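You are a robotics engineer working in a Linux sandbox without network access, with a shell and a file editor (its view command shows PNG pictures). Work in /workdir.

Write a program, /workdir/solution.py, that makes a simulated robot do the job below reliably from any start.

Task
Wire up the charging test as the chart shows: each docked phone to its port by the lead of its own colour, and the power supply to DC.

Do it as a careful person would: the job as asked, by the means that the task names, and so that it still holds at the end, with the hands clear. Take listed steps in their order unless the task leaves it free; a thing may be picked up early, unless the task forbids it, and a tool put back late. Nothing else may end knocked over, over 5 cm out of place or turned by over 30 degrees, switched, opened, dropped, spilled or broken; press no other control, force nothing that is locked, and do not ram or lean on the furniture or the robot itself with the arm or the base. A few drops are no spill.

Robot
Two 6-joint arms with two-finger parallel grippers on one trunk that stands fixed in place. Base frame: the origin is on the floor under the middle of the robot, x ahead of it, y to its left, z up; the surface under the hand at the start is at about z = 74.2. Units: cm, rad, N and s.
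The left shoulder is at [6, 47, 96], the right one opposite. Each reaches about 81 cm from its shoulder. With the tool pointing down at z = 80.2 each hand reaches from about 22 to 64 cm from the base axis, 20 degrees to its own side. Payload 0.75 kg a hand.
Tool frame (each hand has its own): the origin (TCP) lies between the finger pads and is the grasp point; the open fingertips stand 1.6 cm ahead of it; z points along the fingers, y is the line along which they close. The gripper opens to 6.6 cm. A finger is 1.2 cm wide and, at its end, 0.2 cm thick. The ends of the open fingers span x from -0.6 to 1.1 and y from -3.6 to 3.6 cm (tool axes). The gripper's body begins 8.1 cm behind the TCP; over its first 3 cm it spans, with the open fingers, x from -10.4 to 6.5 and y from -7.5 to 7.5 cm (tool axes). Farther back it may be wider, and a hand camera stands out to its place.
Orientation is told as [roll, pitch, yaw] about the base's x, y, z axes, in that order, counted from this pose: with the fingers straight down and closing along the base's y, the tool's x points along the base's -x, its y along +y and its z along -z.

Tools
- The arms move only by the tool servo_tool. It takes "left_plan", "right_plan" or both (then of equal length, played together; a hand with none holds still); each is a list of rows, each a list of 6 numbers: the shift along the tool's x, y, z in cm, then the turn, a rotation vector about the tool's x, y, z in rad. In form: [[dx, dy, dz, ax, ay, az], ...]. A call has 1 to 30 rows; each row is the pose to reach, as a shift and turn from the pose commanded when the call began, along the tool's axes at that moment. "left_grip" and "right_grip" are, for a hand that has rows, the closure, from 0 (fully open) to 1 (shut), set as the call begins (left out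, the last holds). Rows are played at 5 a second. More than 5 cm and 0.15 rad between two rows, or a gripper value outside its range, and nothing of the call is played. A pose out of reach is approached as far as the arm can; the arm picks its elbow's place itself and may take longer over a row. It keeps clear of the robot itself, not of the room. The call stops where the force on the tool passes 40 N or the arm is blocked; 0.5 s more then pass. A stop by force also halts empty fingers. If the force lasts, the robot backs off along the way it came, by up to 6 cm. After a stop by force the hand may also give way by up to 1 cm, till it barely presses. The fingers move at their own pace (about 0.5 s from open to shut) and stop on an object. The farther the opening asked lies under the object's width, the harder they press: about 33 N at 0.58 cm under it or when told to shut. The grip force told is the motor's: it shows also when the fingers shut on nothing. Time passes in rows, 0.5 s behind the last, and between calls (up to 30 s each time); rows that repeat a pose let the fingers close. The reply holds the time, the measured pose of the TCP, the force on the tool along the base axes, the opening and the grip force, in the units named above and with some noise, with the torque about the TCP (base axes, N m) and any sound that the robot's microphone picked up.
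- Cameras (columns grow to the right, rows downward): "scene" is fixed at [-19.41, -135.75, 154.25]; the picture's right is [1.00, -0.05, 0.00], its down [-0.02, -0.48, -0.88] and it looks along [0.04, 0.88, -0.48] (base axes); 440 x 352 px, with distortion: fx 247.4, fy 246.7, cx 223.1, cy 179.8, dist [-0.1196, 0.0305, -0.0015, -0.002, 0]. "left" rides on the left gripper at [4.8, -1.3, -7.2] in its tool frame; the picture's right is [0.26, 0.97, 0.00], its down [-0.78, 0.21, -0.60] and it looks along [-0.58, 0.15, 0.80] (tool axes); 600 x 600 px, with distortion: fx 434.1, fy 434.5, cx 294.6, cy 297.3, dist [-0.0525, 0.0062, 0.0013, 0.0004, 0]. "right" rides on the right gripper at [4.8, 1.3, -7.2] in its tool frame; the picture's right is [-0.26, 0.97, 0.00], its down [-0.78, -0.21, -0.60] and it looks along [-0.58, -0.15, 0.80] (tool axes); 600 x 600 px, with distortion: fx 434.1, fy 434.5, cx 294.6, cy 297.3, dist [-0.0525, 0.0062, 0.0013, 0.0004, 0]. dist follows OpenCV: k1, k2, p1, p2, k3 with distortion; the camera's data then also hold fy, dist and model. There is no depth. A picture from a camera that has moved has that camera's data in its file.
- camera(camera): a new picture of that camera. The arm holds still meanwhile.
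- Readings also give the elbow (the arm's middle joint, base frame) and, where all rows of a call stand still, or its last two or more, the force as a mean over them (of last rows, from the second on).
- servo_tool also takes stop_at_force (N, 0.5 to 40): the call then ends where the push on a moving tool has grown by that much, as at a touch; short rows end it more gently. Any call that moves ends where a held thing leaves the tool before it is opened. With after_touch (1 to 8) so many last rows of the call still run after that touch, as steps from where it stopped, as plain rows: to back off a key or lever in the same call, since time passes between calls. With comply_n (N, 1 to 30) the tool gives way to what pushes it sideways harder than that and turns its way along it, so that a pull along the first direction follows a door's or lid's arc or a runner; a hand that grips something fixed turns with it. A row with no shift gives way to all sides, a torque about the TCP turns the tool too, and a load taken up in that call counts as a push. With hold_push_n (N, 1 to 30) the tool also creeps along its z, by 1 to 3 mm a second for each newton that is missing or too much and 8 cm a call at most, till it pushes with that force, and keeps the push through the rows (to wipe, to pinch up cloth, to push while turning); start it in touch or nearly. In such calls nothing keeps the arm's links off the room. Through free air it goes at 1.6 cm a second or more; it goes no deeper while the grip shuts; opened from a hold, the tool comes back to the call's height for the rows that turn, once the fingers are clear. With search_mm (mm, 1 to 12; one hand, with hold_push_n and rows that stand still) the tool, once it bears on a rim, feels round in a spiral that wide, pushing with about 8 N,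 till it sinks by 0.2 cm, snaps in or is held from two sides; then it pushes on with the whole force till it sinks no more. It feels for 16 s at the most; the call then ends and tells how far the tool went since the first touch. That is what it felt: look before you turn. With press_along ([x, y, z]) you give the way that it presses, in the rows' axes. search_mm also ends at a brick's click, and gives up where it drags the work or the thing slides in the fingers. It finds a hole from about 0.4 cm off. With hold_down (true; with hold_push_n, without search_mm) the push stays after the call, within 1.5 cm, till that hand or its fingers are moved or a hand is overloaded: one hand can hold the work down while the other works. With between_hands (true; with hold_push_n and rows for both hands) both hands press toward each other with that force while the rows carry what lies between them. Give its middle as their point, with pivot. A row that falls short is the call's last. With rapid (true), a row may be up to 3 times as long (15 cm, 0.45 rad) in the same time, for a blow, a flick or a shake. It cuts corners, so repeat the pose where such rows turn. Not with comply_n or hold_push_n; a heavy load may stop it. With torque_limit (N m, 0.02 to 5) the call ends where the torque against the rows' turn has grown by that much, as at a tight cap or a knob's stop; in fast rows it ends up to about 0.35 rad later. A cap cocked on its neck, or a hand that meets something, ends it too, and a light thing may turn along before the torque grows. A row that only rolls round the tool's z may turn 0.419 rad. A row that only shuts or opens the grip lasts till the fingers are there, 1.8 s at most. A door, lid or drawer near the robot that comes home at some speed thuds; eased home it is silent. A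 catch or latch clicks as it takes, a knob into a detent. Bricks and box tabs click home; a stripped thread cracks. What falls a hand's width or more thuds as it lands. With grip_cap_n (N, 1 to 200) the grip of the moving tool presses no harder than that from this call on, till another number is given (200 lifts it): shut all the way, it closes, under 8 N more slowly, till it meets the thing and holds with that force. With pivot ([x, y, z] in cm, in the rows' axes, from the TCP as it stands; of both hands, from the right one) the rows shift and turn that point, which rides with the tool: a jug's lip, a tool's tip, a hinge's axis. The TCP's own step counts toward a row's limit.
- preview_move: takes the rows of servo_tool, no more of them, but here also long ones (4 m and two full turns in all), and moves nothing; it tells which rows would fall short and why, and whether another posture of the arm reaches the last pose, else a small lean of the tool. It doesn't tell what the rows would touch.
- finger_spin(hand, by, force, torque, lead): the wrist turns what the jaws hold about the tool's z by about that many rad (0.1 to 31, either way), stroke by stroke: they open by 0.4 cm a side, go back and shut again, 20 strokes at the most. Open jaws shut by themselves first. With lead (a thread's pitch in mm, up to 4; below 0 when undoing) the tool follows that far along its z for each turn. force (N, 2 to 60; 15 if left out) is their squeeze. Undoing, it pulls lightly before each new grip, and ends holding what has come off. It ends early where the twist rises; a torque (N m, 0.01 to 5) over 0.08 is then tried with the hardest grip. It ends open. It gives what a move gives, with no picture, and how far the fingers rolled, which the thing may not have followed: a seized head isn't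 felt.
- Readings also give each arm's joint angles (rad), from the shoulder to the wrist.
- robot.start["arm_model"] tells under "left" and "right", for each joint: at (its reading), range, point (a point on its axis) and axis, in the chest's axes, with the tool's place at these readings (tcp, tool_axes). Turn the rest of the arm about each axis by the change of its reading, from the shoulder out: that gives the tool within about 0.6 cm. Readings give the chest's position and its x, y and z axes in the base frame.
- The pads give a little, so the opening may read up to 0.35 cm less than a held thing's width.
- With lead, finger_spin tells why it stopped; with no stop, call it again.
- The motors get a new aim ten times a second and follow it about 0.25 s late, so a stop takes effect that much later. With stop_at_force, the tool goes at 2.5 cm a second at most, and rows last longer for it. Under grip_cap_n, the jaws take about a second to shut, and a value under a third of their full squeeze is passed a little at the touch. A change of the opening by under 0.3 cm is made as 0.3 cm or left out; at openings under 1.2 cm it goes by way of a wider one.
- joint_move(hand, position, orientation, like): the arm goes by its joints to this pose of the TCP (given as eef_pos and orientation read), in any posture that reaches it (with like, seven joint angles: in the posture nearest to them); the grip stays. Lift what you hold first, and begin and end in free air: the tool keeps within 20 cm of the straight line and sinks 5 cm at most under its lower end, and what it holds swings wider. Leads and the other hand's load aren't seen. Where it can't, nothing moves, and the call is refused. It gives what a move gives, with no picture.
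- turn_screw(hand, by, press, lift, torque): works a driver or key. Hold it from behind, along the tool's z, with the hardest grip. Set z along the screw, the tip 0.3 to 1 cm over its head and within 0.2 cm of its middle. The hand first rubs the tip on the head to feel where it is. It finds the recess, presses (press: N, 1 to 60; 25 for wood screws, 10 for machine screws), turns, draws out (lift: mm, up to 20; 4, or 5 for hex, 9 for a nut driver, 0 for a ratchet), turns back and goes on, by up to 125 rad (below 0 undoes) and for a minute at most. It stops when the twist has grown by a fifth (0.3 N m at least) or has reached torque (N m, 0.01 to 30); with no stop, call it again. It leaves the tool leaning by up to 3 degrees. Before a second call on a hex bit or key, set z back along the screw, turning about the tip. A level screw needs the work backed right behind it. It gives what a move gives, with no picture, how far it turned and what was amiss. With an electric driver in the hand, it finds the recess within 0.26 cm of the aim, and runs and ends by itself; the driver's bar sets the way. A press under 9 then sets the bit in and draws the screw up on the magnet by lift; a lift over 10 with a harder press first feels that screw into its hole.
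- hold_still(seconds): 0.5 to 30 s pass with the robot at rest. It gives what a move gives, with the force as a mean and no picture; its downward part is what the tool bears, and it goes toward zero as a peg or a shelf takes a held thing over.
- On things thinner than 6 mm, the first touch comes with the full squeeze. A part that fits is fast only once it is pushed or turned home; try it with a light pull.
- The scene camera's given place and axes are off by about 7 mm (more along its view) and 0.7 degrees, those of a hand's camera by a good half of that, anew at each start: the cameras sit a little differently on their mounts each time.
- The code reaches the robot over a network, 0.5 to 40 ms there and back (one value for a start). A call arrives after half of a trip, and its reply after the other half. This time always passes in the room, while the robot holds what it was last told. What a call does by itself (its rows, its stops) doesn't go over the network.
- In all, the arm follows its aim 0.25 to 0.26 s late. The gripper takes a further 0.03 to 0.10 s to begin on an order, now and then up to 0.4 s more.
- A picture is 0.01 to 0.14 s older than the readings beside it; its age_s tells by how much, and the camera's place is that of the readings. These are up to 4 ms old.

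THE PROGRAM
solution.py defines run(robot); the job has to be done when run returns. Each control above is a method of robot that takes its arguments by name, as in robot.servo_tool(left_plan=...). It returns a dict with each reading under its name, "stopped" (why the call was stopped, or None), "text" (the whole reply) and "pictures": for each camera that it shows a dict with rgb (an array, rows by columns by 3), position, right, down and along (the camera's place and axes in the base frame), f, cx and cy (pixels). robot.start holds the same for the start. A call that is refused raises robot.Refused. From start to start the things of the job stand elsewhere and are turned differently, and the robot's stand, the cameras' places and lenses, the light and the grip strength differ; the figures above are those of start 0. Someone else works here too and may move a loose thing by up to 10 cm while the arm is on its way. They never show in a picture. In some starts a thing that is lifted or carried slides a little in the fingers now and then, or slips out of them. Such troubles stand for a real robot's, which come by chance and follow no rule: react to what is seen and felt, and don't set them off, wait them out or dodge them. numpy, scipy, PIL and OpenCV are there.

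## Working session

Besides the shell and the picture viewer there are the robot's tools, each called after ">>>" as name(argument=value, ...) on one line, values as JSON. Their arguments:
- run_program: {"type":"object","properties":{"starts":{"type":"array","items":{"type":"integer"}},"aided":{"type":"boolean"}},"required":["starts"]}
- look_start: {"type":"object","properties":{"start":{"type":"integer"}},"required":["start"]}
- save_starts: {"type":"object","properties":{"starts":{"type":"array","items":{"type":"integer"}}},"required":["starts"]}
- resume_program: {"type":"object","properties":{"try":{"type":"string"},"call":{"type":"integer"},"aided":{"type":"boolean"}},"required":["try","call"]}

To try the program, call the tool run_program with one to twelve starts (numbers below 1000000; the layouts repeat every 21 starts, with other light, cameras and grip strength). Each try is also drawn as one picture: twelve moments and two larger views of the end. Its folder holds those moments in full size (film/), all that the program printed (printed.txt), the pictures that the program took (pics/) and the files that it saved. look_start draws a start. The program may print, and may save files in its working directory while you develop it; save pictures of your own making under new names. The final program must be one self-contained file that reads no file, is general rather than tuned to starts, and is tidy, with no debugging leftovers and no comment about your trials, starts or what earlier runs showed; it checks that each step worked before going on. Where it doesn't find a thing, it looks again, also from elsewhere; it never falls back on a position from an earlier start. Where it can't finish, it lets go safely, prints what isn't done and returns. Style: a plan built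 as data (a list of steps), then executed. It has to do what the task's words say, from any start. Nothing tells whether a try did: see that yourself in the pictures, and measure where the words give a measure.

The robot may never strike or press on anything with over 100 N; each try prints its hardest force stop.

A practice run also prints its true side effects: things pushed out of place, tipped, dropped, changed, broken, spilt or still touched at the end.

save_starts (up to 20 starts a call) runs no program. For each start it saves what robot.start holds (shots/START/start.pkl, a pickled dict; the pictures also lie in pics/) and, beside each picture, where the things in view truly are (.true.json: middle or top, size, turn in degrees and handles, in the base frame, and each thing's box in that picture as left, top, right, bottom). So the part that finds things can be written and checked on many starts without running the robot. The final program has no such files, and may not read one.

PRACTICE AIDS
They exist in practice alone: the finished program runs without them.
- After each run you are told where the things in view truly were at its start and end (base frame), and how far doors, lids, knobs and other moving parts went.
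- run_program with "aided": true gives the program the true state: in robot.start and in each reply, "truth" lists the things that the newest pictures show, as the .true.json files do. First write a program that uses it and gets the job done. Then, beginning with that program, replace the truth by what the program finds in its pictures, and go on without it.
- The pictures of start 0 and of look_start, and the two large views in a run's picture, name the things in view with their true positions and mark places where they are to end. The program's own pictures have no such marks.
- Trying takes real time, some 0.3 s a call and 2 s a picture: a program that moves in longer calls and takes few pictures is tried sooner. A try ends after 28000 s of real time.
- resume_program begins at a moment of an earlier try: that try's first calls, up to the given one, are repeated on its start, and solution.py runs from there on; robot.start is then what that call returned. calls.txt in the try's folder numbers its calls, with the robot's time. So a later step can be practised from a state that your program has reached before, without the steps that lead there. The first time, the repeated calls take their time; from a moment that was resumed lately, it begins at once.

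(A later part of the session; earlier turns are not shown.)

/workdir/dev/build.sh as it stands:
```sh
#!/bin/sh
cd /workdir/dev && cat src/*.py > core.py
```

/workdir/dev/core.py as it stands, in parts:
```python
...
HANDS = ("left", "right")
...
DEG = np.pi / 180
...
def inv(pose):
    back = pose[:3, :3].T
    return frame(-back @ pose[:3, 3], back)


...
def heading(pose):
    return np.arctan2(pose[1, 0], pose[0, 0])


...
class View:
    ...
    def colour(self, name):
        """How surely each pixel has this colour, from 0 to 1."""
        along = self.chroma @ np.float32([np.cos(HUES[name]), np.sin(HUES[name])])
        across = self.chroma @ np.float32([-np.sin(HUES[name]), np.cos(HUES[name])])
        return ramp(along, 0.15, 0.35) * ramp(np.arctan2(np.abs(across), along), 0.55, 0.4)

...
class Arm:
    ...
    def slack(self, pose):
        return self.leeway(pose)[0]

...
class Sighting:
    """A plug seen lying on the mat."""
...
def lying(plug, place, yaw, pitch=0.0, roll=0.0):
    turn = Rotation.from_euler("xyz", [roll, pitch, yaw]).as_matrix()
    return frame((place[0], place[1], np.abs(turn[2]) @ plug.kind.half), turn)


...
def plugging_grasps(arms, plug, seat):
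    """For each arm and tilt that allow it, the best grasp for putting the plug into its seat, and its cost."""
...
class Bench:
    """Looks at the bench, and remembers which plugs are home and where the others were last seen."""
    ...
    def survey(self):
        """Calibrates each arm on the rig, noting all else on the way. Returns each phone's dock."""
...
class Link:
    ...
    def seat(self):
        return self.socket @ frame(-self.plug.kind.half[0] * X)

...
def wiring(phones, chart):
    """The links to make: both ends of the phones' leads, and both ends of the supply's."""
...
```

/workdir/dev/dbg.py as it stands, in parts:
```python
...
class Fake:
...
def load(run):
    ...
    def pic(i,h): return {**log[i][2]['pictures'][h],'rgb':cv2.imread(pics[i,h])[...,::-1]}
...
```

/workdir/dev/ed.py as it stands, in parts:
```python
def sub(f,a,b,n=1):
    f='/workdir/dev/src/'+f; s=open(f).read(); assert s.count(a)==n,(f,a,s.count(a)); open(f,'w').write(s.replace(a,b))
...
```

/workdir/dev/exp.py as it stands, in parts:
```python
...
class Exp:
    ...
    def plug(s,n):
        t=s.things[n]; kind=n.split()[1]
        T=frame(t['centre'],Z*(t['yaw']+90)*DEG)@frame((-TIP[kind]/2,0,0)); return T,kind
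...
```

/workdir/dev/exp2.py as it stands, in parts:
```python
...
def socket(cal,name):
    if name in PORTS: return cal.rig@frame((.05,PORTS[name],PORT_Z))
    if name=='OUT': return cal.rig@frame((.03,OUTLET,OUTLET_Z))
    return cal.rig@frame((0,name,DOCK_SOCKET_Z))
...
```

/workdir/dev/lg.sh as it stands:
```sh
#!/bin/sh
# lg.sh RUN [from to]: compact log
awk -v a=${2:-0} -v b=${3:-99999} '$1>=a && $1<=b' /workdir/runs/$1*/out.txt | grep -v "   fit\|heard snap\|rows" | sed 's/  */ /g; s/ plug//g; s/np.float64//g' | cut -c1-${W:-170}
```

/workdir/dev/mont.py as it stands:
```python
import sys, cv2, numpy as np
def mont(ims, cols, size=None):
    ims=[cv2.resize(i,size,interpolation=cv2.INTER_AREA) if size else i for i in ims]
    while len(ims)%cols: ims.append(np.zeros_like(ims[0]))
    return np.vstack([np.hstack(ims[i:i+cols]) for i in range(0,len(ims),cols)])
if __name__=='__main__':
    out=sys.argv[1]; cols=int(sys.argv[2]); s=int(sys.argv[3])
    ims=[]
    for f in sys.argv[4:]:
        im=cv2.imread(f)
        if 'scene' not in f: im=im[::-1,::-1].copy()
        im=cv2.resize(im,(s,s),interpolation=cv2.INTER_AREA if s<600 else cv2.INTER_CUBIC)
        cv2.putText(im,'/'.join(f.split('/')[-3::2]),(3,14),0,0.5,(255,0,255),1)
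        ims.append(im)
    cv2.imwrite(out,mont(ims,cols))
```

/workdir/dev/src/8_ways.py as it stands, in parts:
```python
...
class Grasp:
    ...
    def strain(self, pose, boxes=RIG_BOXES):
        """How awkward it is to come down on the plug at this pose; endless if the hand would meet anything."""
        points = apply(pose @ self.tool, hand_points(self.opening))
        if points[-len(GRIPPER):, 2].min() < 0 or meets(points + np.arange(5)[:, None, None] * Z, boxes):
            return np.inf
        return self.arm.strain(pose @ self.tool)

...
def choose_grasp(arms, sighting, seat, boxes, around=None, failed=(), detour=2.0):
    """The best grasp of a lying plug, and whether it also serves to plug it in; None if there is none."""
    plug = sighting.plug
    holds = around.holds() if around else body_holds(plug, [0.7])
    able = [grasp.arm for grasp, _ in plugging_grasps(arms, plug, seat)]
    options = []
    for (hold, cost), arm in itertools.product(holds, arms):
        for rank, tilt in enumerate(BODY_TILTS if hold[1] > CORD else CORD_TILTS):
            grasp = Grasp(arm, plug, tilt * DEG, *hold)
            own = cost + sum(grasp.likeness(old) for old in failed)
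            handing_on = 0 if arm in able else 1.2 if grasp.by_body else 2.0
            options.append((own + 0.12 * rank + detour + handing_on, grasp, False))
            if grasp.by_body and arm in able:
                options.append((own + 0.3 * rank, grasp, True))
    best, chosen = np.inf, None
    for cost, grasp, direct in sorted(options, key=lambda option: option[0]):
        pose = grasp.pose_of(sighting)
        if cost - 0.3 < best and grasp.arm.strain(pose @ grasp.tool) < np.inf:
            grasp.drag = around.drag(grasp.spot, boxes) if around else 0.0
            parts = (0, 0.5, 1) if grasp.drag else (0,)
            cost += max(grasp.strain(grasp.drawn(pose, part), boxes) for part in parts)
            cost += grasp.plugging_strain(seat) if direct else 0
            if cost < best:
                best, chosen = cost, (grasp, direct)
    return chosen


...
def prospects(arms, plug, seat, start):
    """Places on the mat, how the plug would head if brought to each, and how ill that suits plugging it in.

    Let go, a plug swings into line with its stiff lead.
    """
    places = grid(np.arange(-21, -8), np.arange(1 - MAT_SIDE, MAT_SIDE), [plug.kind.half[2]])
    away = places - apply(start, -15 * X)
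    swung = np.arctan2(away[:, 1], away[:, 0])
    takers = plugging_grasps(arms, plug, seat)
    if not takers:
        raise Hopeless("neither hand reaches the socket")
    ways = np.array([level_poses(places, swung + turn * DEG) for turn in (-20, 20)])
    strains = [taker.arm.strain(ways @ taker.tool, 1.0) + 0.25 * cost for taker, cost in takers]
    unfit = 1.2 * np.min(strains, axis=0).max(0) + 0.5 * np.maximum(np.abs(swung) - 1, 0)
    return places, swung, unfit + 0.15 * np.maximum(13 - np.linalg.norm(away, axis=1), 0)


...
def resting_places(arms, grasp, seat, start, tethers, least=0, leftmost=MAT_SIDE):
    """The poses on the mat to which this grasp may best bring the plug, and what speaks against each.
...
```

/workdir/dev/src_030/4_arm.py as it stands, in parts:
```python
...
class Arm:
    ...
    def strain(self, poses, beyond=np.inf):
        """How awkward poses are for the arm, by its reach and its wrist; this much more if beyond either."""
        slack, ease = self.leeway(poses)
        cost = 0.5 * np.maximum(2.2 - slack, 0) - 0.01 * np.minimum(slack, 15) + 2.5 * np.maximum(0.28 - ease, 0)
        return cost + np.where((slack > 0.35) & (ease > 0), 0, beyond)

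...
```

```bash
cd /workdir/dev && sh lg.sh 031_start0 468 495; python3 - <<'E'
import pickle
log=pickle.load(open('/workdir/runs/031_start0/log.pkl','rb'))
print([k for k in log[477][2]]); print(log[477][2]['text'][:300])
E
python3 show.py 031_start0 3 520 125 143 160 190 477 479
```

```text
 470 seat green slim [0.05 0.01 0. ] 0.75
 472 seat red slim [ 0.05 -0.05 0. ] 0.76
 472 seat green slim [ 0.04 0.03 -0. ] 0.75
 472 SEAT? yellow wide [-0.5 0. 0. ] 0.0
 474 seat yellow wide [-0.03 0.06 0.01] 0.67
 474 seat red wide [-0.07 -0.12 0.03] 0.73
 474 seat blue wide [-0.1 -0.02 0.04] 0.74
 474 seat green wide [ 0.01 0.04 -0.01] 0.75
 474 SEAT? yellow slim [-0.5 0. 0. ] 0.0
 477 SEAT? yellow slim [-0.11 0.33 0.02] 0.76
 479 SEAT? yellow slim [-0.1 0.29 -0.01] 0.75
 481 SEAT? yellow slim [-0.13 0.3 0.04] 0.76
 481 seat blue slim [ 0.06 0.05 -0. ] 0.76
 481 == STEP yellow slim into the yellow phone
 481 pick right tilt 30 spot [0.6 0. ] gap 0.7 drag 3.0 [ -1.42 -14.2 3.44 -0.05 2.49 -7.76]
 491 heard pop
 492 gripped 1.19 [-0.18 0.06 0.11 -4.04 3.03 -0.01]
['stopped', 'text', 'taken', 'pictures']
taken
[143, 477, 479]
```

```bash
cd /workdir/dev && W=150 sh lg.sh 031_start0 123 250 | grep -v "seen [rgb]"; RAW=1 python3 show.py 031_start0 4 400 124-126 140-144 157-160 173-176 186-190 206-209 224-228 238-242
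```

```text
 123 seat yellow slim [0. 0. 0.01] 0.75
 123 == STEP yellow wide into port 1
 126 seen yellow wide -13.6 -0.6 71 (0.94)
 129 pick right tilt 22 spot [0.6 0. ] gap 0.7 drag 0.0 [-13.62 -0.65 0.51 -0.37 0.13 71. ]
 137 gripped 1.59 [ 0.08 -0.12 0.16 -0.09 3.59 -0.19]
 137 lower [-9. -2. 1.88] [ 0. -22. 53.48] 1.59
 143 seen yellow wide -8.7 -2.0 58 (0.97)
 145 pick right tilt 22 spot [0.6 0. ] gap 0.7 drag 0.0 [-8.67 -2.03 0.51 0.43 0.2 58.11]
 153 gripped 1.59 [ 0.01 -0. -0.11 -0.51 3.95 0.23]
 153 lower [ -9. -17. 1.88] [ -0. -22. -16.37] 1.59
 159 seen yellow wide -9.1 -16.7 -26 (0.71)
 161 pick right tilt 10 spot [-2.84 -0.02] gap 0.45 drag 7.6 [ -9.06 -16.73 0.49 -1.82 0.24 -25.87]
 172 !! yellow wide into port 1: it is held fast
 174 seen yellow wide -9.5 -16.8 -33 (0.70)
 176 pick right tilt 30 spot [0.9 0. ] gap 0.35 drag 0.0 [ -9.53 -16.75 0.49 -1.49 0.19 -33.24]
 185 gripped 1.59 [-0.04 0.12 0.08 -0.41 1.42 -0.44]
 185 lower [-9.9 -9. 1.9] [ 0. -30. -2.22] 1.59
 191 seen yellow wide -9.8 -9.0 3 (0.93)
 191 pick right tilt 46 spot [-0.2 -0. ] gap 0.35 drag 0.0 [-9.84 -9.04 0.52 -0.44 0.38 2.81]
 200 gripped 1.59 [-0.18 -0.09 -0.1 0.19 1.04 0.02]
 201 ABANDON 1.59
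 201 lower [-12.69 -9.18 1.83] [ -0. -46. 2.81] 1.59
 205 !! yellow wide into port 1: it has slid too far in the fingers
 207 seen yellow wide -11.2 -9.3 15 (0.93)
 209 pick right tilt 10 spot [-4.34 0. ] gap 0.45 drag 9.1 [-11.19 -9.29 0.53 3.07 0.45 15.07]
 221 gripped 0.24 [-0.01 0.34 0.1 3.09 0.51 0.23]
 221 lower [-20.53 -19.13 1.79] [ 0. -10. -5.42] 0.24
 227 seen yellow wide -15.7 -19.4 -1 (0.93)
 229 pick right tilt 30 spot [0.6 0. ] gap 0.7 drag 0.0 [-15.7 -19.43 0.55 -3.97 2.02 -0.77]
 237 gripped 1.59 [ 0.01 0.02 -0.03 -1.09 4.62 0.25]
 237 lower [-16.19 -23.94 1.9 ] [ -0. -30. -17.97] 1.59
 243 seen yellow wide -15.7 -23.9 -18 (0.96)
 243 pick right tilt 46 spot [-0.2 -0. ] gap 0.7 drag 0.0 [-15.75 -23.92 0.5 -2.76 1.4 -18.21]
[126, 143, 159, 174, 176, 207, 209, 227]
```

```bash
cd /workdir/dev && cat > t30.py <<'E'
from dbg import *
import core as C
L=pickle.load(open('layouts.pkl','rb'))
ph=dict(red=23.5,green=14.5,yellow=-14.5,blue=-23.5); ch=dict(red='2',green='4',yellow='1',blue='3')
for s,(state,P) in L.items():
    st=pickle.load(open(f'/workdir/shots/{s}/start.pkl','rb')); b=Bench(Fake(st)); b.calibration.state[:4]=state
    for a in b.arms: a.base=inv(b.calibration.rig)
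    out=[]
    for l in sum(wiring(ph,ch),[]):
        G=plugging_grasps(b.arms,l.plug,l.seat); g,c=min(G,key=lambda x:x[1])
        if c>1: out.append('%s: %s%.0f s%.1f c%.1f slack%.1f n%d|'%(l.name[-2:],g.arm.name[0],g.tilt/DEG,g.spot[0,3],c,g.arm.slack(l.seat@g.tool),len(G)))
    if out: print(s,np.round(state,2),*out)
E
python3 t30.py; grep -h PLAN ../runs/031_start[02]/out.txt | sed 's/.*rig/rig/'; grep -h "approach" ../runs/031_start[02]/out.txt | sort -k8 -n | awk '$NF<2'
```

```text
2 [54.61  9.36 74.16  0.14] DC: l36 s0.6 c1.1 slack0.7 n5|
3 [ 53.8  -13.19  74.2   -0.12] ly: r22 s0.6 c1.0 slack24.0 n3|
12 [ 56.29 -14.82  74.11  -0.18] ne: l41 s0.6 c1.8 slack0.5 n2|
19 [ 57.1  -13.88  74.15  -0.13] ne: l41 s0.6 c1.7 slack0.7 n3|
rig [53.27 -6.22 73.98 -0.11]
rig [55.    9.66 74.01  0.16]
 265   approach True [-0.05  0.04  0.14] slack 1.2
 427   approach True [-0.02 -0.07 -0.05] slack 1.5
```

```bash
cd /workdir/dev && cat dbg.py | head -50; cat src/5_calibration.py
```

```text
import sys; sys.path.insert(0,'/workdir/dev')
import pickle, json, glob, time
from core import *
from mont import mont
np.set_printoptions(precision=2,suppress=True,linewidth=200)
class Fake:
    class Refused(Exception): pass
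    def __init__(s,st): s.start=st
def bgr(view,gam=.7,k=1):
    im=(255*(np.clip(view.rgb[...,::-1],0,255)/255.)**gam).astype(np.uint8)
    return cv2.resize(im,None,fx=k,fy=k,interpolation=cv2.INTER_CUBIC) if k!=1 else im
def draw(view,shape,pose,im=None,k=1,col=(0,255,0),mask=True):
    if im is None:
        im=bgr(view,k=k)
        if mask: im[cv2.resize(view.clear,None,fx=k,fy=k)<.5,0]+=30
    P,n,_=shape.outline(view,pose); uv=view.pixels(P)
    for u,m in zip(uv,n):
        t=np.array([-m[1],m[0]])*1.5; a=((u-t+.5)*k-.5)*16; b=((u+t+.5)*k-.5)*16
        cv2.line(im,tuple(a.astype(int)),tuple(b.astype(int)),col,1,cv2.LINE_AA,4)
    return im
def label(im,t,y=14): cv2.putText(im,str(t),(3,y),0,.5,(255,0,255),1,cv2.LINE_AA); return im
def picture(run,i,hand,log):
    f=f'{run}/pics/{i:03d}_{hand}.png'
    return {**log[i][2]['pictures'][hand],'rgb':cv2.imread(f)[...,::-1]}
def load(run):
    run='/workdir/runs/'+run; log=pickle.load(open(run+'/log.pkl','rb'))
    files={h:sorted(glob.glob(f'{run}/pics/*_{h}.png'),key=lambda f:int(f.split('/')[-1].split('_')[0])) for h in HANDS}; n={h:0 for h in HANDS}; pics={}
    for i,(name,k,o) in enumerate(log):
        for h in o['pictures']:
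            if h in HANDS: pics[i,h]=files[h][n[h]]; n[h]+=1
    def pic(i,h): return {**log[i][2]['pictures'][h],'rgb':cv2.imread(pics[i,h])[...,::-1]}
    st={**log[0][2],'pictures':{h:pic(0,h) for h in HANDS if (0,h) in pics}}; pic.has=pics
    return log,st,pic
def restore(run):
    log,st,pic=load(run); state,rec=pickle.load(open(f'/workdir/runs/{run}/rec.pkl','rb'))
    arms={h:Arm(Fake(st),h) for h in HANDS}; c=Calibration(list(arms.values())); c.state=state
    for a in arms.values(): a.errors=state[c.columns(a)]
    def view(r):
        a=arms[r['hand']]; a.joints=r['joints']; a.width=r['width']; return a,a.view(pic(r['i'],r['hand']))
    return c,rec,view
# ---------------------------------------------------------------- calibration

ARM_ERRORS = [0.025, 0.025, 0.03, 0.045, 0.045, 0.045] + [0.3] * 3 + [0.007] * 3
PICTURE_NOISE = np.diag([0.03] * 3 + [0.0012] * 3) ** 2


class Calibration:
    """Finds the rig's place, the joints' offsets and the cameras' mounts from all pictures so far."""

    def __init__(self, arms):
        self.arms = arms
        self.expected = np.r_[52.0, 0.0, MAT_Z, 0.0, np.zeros(24)]
        self.prior = np.diag(np.r_[6.0, 13.0, 0.3, 0.2, ARM_ERRORS, ARM_ERRORS] ** -2.0)
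        self.state, self.cov = self.expected.copy(), np.linalg.inv(self.prior)
        self.sightings = []
        self.solve()

    @property
    def rig(self):
        return frame(self.state[:3], self.state[3] * Z)

    def columns(self, arm):
        first = 4 + 12 * HANDS.index(arm.name)
        return slice(first, first + 12)

    def predict(self, arm, joints):
        """The pose in camera axes of the rig, or with no joints of the tool, and its gain on the state."""
        gain = np.zeros((6, len(self.state)))
        own = gain[:, self.columns(arm)]
        own[:, 6:] = -np.eye(6)
        if joints is None:
            return inv(arm.mount), gain
        tool, jacobian = arm.chain.forward(joints + arm.errors[:6])
        to_camera = inv(tool @ arm.mount)
        own[:, :6] = -adjoint(to_camera @ frame(tool[:3, 3])) @ jacobian
        gain[:, :4] = adjoint(to_camera @ frame(self.state[:3]))[:, [0, 1, 2, 5]]
        return to_camera @ self.rig, gain

    def expect(self, arm, joints):
        pose, gain = self.predict(arm, joints)
        return pose, gain @ self.cov @ gain.T + PICTURE_NOISE

    def add(self, arm, joints, found):
        soften = np.linalg.inv(np.eye(6) + found.info @ PICTURE_NOISE)
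        self.sightings.append((arm, joints, found.pose, soften @ found.info, soften @ found.pull))
        self.solve()

    def solve(self):
        for _ in range(3):
            normal, pull = self.prior.copy(), self.prior @ (self.expected - self.state)
            for arm, joints, seen, info, own_pull in self.sightings:
                pose, gain = self.predict(arm, joints)
                error = twist(pose @ inv(seen))
                weight = 1 / np.sqrt(1 + error @ info @ error / 12)
                normal += weight * gain.T @ info @ gain
                pull += weight * gain.T @ (own_pull - info @ error)
            self.cov = np.linalg.inv(normal)
            self.state = self.state + self.cov @ pull
            for arm in self.arms:
                arm.errors, arm.base = self.state[self.columns(arm)], inv(self.rig)

    def see_fingers(self, arm, view):
        guess, cov = self.expect(arm, None)
        fingers = finger_edges(arm.width)
        found = fit(view, fingers, guess, cov, search_edges(view, fingers, guess, cov))
        if found.support > 0.55:
            self.add(arm, None, found)
            mask_fingers(view, inv(arm.mount), arm.width, 6)

    def see_rig(self, arm, view):
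        """Learns from the rig's edges, and sets the view's camera pose. Tells whether they were found."""
        guess, cov = self.expect(arm, arm.joints)
        points, normals, _ = RIG.outline(view, guess)
        gain = view.motion(points, normals)
        doubt = np.sqrt(np.median(((gain @ cov) * gain).sum(1))) if len(points) else np.inf
        if doubt > 15:
            found = fit(view, RIG, guess, cov, search_rig(view, guess, cov), (8, 6, 4, 4, 2.5, 1.5, 1, 1))
        elif doubt > 3:
            found = fit(view, RIG, guess, cov, search_edges(view, RIG, guess, cov))
        else:
            found = fit(view, RIG, guess, cov)
        good = found.support > 0.55 and found.count > 50 if doubt > 6 else found.support > 0.4 and found.count > 8
        if good:
            self.add(arm, arm.joints, found)
            arm.base = inv(arm.pose @ arm.mount @ found.pose) @ arm.base
        else:
            arm.base = inv(self.rig)
        view.camera = arm.pose @ arm.mount
        return good
```

```bash
cd /workdir/dev && cat > replay.py <<'E'
from dbg import *
import core as C
class Done(BaseException): pass
class Replay(Fake):
    def __init__(s,run,upto): s.log,s.start,s.pic=load(run); s.i=0; s.upto=upto
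    def nxt(s,name):
        s.i+=1
        if s.i>s.upto or s.log[s.i][0]!=name: raise Done
        o=dict(s.log[s.i][2]); o['pictures']={h:s.pic(s.i,h) for h in o['pictures'] if h in HANDS}; return o
    def camera(s,**k): return s.nxt('camera')
    def servo_tool(s,**k): return s.nxt('servo_tool')
    def joint_move(s,**k): return s.nxt('joint_move')
def surveyed(run):
    r=Replay(run,99); b=C.Bench(r); ph=b.survey(); leads,power=C.wiring(ph,dict(red='2',green='4',yellow='1',blue='3'))
    return b,{**{s.plug.colour[0]+s.plug.name[0]:s for s in leads},'DC':power[0],'ly':power[1]}
E
cat > t30.py <<'E'
from replay import *
for d in sorted(glob.glob('/workdir/runs/'+sys.argv[1]+'*')):
    b,S=surveyed(d.split('/')[-1]); out=[]
    for n,l in S.items():
        G=plugging_grasps(b.arms,l.plug,l.seat); g,c=min(G,key=lambda x:x[1])
        if c>.7: out.append('%s: %s%.0f s%.1f c%.1f slack%.1f n%d|'%(n,g.arm.name[0],g.tilt/DEG,g.spot[0,3],c,g.arm.slack(l.seat@g.tool),len(G)))
    print(d[18:],*[(a.errors[:6]/DEG).round(0) for a in b.arms],*out)
E
python3 t30.py 031
```

```text
start0 [-1. -0.  0.  1.  1.  2.] [ 0.  0.  0.  0. -1. -2.] ly: r22 s0.6 c0.8 slack23.5 n3|
start1 [-1. -0.  1.  2.  0.  3.] [ 0.  0.  0. -0. -0. -2.]
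start13 [-1.  0. -0.  2. -1. -1.] [-2. -0.  0.  5. -2. -2.]
start16 [-1. -1.  1.  2.  2.  2.] [ 0. -0.  0.  1.  0.  4.]
start18 [ 1.  0. -0. -1. -1. -3.] [-0. -0.  0.  1.  0.  3.] DC: r36 s0.6 c1.0 slack0.9 n6|
start19 [ 0.  0.  0. -0. -1. -2.] [ 1.  0. -0. -2.  0. -5.] gs: l41 s0.2 c2.2 slack0.6 n2| ly: r22 s0.6 c0.9 slack20.4 n3|
start2 [-1. -0.  0.  2. -0.  3.] [ 1.  0.  0. -2. -2. -2.] DC: l36 s0.6 c1.2 slack0.4 n5|
start20 [-1.  0.  0.  4. -0. -1.] [ 2.  0. -0. -4. -2. -2.]
```

```bash
cd /workdir/dev && cat > t31.py <<'E'
from replay import *
def case(run,n,x,y,h,home):
    b,S=surveyed(run); l=S[n]; s=Sighting(l.plug,lying(l.plug,(x,y),h*DEG),1); b.home=[S[k] for k in home]
    print([(g.arm.name[0],round(g.tilt/DEG),round(c,1)) for g,c in plugging_grasps(b.arms,l.plug,l.seat)])
    for _ in range(3):
        g,d=choose_grasp(b.arms,s,l.seat,b.boxes); print(' ',g.arm.name,round(g.tilt/DEG),g.spot[0,3],d)
        if d: break
        R,c=resting_places(b.arms,g,l.seat,s.level,[o.socket[:3,3] for o in b.home if o.plug.colour==l.plug.colour])
        print('   ',['%.0f,%.0f,%.0f:%.1f'%(*R[i][:2,3],heading(R[i])/DEG,c[i]) for i in (0,3,10,30,60,100,129)]); s=Sighting(l.plug,R[0],1)
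case('031_start0','yw',-13.6,-.6,71,['ys','bs']); case('031_start16','rw',-5,-14,21,['bs']); case('031_start2','DC',-8,-24,-11,['bs','ys'])
E
python3 t31.py | sed 's/np.float64//g'; python3 - <<'E'
from ed import *
W='8_ways.py'
sub(W,"for turn in (-20, 20)])","for turn in (-20, -7, 7, 20)])")
sub(W,"taker.arm.strain(ways @ taker.tool, 1.0) + 0.25 * cost","taker.arm.strain(ways @ taker.tool, 2.5) + 0.5 * cost")
sub(W,"np.min(strains, axis=0).max(0)","np.min(strains, axis=0).mean(0)")
sub('4_arm.py',"cost = 0.5 * np.maximum(2.2 - slack, 0) - 0.01 * np.minimum(slack, 15) + 2.5 * np.maximum(0.28 - ease, 0)",
 "cost = np.interp(slack, [-20, 0.35, 0.9, 2.2, 15], [12, 1.6, 0.65, 0, -0.15]) + 2.5 * np.maximum(0.28 - ease, 0)")
E
sh build.sh; python3 t31.py | sed 's/np.float64//g'
```

```text
[('l', 30, (0.2)), ('l', 36, (0.3)), ('l', 22, (2.2)), ('l', 41, (0.9)), ('l', 46, (1.8)), ('r', 46, (3.5))]
  right 22 0.6 False
    ['-9,-2,53:1.7', '-11,-5,53:2.0', '-9,-24,-44:2.3', '-10,-18,-21:2.5', '-11,-19,-29:2.6', '-12,-23,-52:2.9', '-17,11,75:3.0']
  right 22 0.6 False
    ['-9,-2,53:1.6', '-11,-5,53:2.1', '-9,-21,-38:2.3', '-10,-22,-45:2.5', '-11,-19,-36:2.7', '-12,-19,-40:2.9', '-13,-18,-39:3.1']
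  right 22 0.6 False
    ['-9,-2,53:1.6', '-11,-5,53:2.1', '-9,-21,-38:2.3', '-10,-22,-45:2.5', '-11,-19,-36:2.7', '-12,-19,-40:2.9', '-13,-18,-39:3.1']
[('l', 30, (-0.1)), ('l', 36, (0.2)), ('l', 22, (0.5)), ('l', 41, (0.8)), ('l', 17, (1.2)), ('l', 12, (1.9)), ('l', 46, (1.7)), ('l', 3, (3.3)), ('r', 41, (2.6)), ('r', 46, (2.7))]
  right 22 0.6 False
    ['-9,-27,-37:1.2', '-9,-25,-29:1.3', '-12,0,70:1.4', '-10,-23,-22:1.5', '-10,5,70:1.6', '-20,-1,75:1.7', '-15,-3,75:1.8']
  right 30 0.6 False
    ['-9,-27,-37:0.6', '-9,-28,-40:0.6', '-10,-28,-43:0.7', '-12,-26,-42:1.0', '-14,-27,-53:1.4', '-9,0,56:1.8', '-12,2,66:1.9']
  right 30 0.6 False
    ['-9,-27,-37:0.6', '-9,-28,-40:0.6', '-10,-28,-43:0.7', '-12,-26,-42:1.0', '-14,-27,-53:1.4', '-9,0,56:1.8', '-12,2,66:1.9']
[('l', 36, (1.2)), ('l', 41, (1.6)), ('l', 46, (2.3)), ('r', 41, (2.2)), ('r', 46, (2.5))]
  right 30 0.6 False
    ['-10,-26,-21:0.6', '-10,-27,-25:0.7', '-10,-29,-32:0.7', '-14,-29,-42:1.0', '-15,-27,-37:1.3', '-9,-6,48:1.6', '-17,-25,-34:1.8']
  right 30 0.6 False
    ['-10,-26,-21:0.5', '-11,-25,-19:0.6', '-11,-28,-29:0.6', '-15,-30,-46:0.8', '-11,-32,-41:1.1', '-11,-9,42:1.5', '-10,-11,35:1.6']
  right 30 0.6 False
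    ['-10,-26,-21:0.5', '-11,-25,-19:0.6', '-11,-28,-29:0.6', '-15,-30,-46:0.8', '-11,-32,-41:1.1', '-11,-9,42:1.5', '-10,-11,35:1.6']
[('l', 30, (0.3)), ('l', 36, (0.3)), ('l', 22, (2.7)), ('l', 41, (0.9)), ('l', 46, (1.8)), ('r', 46, (4.1))]
  right 22 0.6 False
    ['-16,13,75:3.3', '-15,12,75:3.3', '-17,14,75:3.4', '-19,13,75:3.5', '-17,8,75:3.7', '-11,-16,-9:4.0', '-11,-30,-64:4.1']
  left 30 0.6 True
[('l', 30, (-0.0)), ('l', 36, (0.2)), ('l', 22, (0.6)), ('l', 41, (0.8)), ('l', 17, (1.2)), ('l', 12, (1.9)), ('l', 46, (1.7)), ('l', 3, (3.3)), ('r', 41, (3.1)), ('r', 46, (3.2))]
  right 22 0.6 False
    ['-10,6,70:1.4', '-11,7,73:1.4', '-11,4,71:1.5', '-12,3,73:1.7', '-16,6,75:2.0', '-17,11,75:2.3', '-19,4,75:2.4']
  left 22 0.6 True
[('l', 36, (1.9)), ('l', 41, (1.7)), ('l', 46, (2.4)), ('r', 41, (2.7)), ('r', 46, (2.7))]
  right 30 0.6 False
    ['-10,-26,-21:1.5', '-10,-27,-25:1.6', '-11,-28,-30:1.6', '-14,-30,-45:1.9', '-16,-29,-49:2.2', '-10,-34,-45:2.7', '-10,-3,55:2.7']
  right 30 0.6 False
    ['-10,-26,-21:1.4', '-11,-27,-26:1.5', '-11,-28,-29:1.5', '-10,-24,-13:1.6', '-17,-30,-53:2.0', '-18,-27,-47:2.4', '-10,-1,55:2.7']
  right 30 0.6 False
    ['-10,-26,-21:1.4', '-11,-27,-26:1.5', '-11,-28,-29:1.5', '-10,-24,-13:1.6', '-17,-30,-53:2.0', '-18,-27,-47:2.4', '-10,-1,55:2.7']
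```

```bash
cd /workdir/dev && python3 - <<'E'
from ed import *
W='8_ways.py'
sub(W,"""    able = [grasp.arm for grasp, _ in plugging_grasps(arms, plug, seat)]
""","""    takers = plugging_grasps(arms, plug, seat)
    able = [grasp.arm for grasp, _ in takers]
    detour += min((cost for _, cost in takers), default=0)
""")
E
sh build.sh; python3 t31.py | sed 's/np.float64//g' | tail -4; W=150 sh lg.sh 031_start16 371 392 | grep -v "seen [gb]";  RAW=1 python3 show.py 031_start16 4 440 320-326 371-390 468-480 498-503
```

```text
    ['-10,6,70:1.4', '-11,7,73:1.4', '-11,4,71:1.5', '-12,3,73:1.7', '-16,6,75:2.0', '-17,11,75:2.3', '-19,4,75:2.4']
  left 22 0.6 True
[('l', 36, (1.9)), ('l', 41, (1.7)), ('l', 46, (2.4)), ('r', 41, (2.7)), ('r', 46, (2.7))]
  right 46 0.6 True
 371 seat yellow wide [0.01 0.01 0.01] 0.75
 371 == STEP red slim into the red phone
 373 seen red slim -8.6 -4.8 -49 (0.97)
 373 pick left tilt 30 spot [0.6 0. ] gap 0.35 drag 0.0 [ -8.63 -4.77 0.39 0.06 1.1 -49.15]
 382 gripped 1.18 [-0.1 -0.14 0.05 1.08 1.09 0.24]
 384 heard pop
[320, 323, 325, 371, 373, 375, 377, 383, 385, 388, 468, 470, 472, 474, 476, 478, 480, 502]
```

```bash
cd /workdir/dev && RAW=1 python3 show.py 031_start16 3 480 323 373 383 472 474 502
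```

```text
[323, 373, 383, 472, 474, 502]
```

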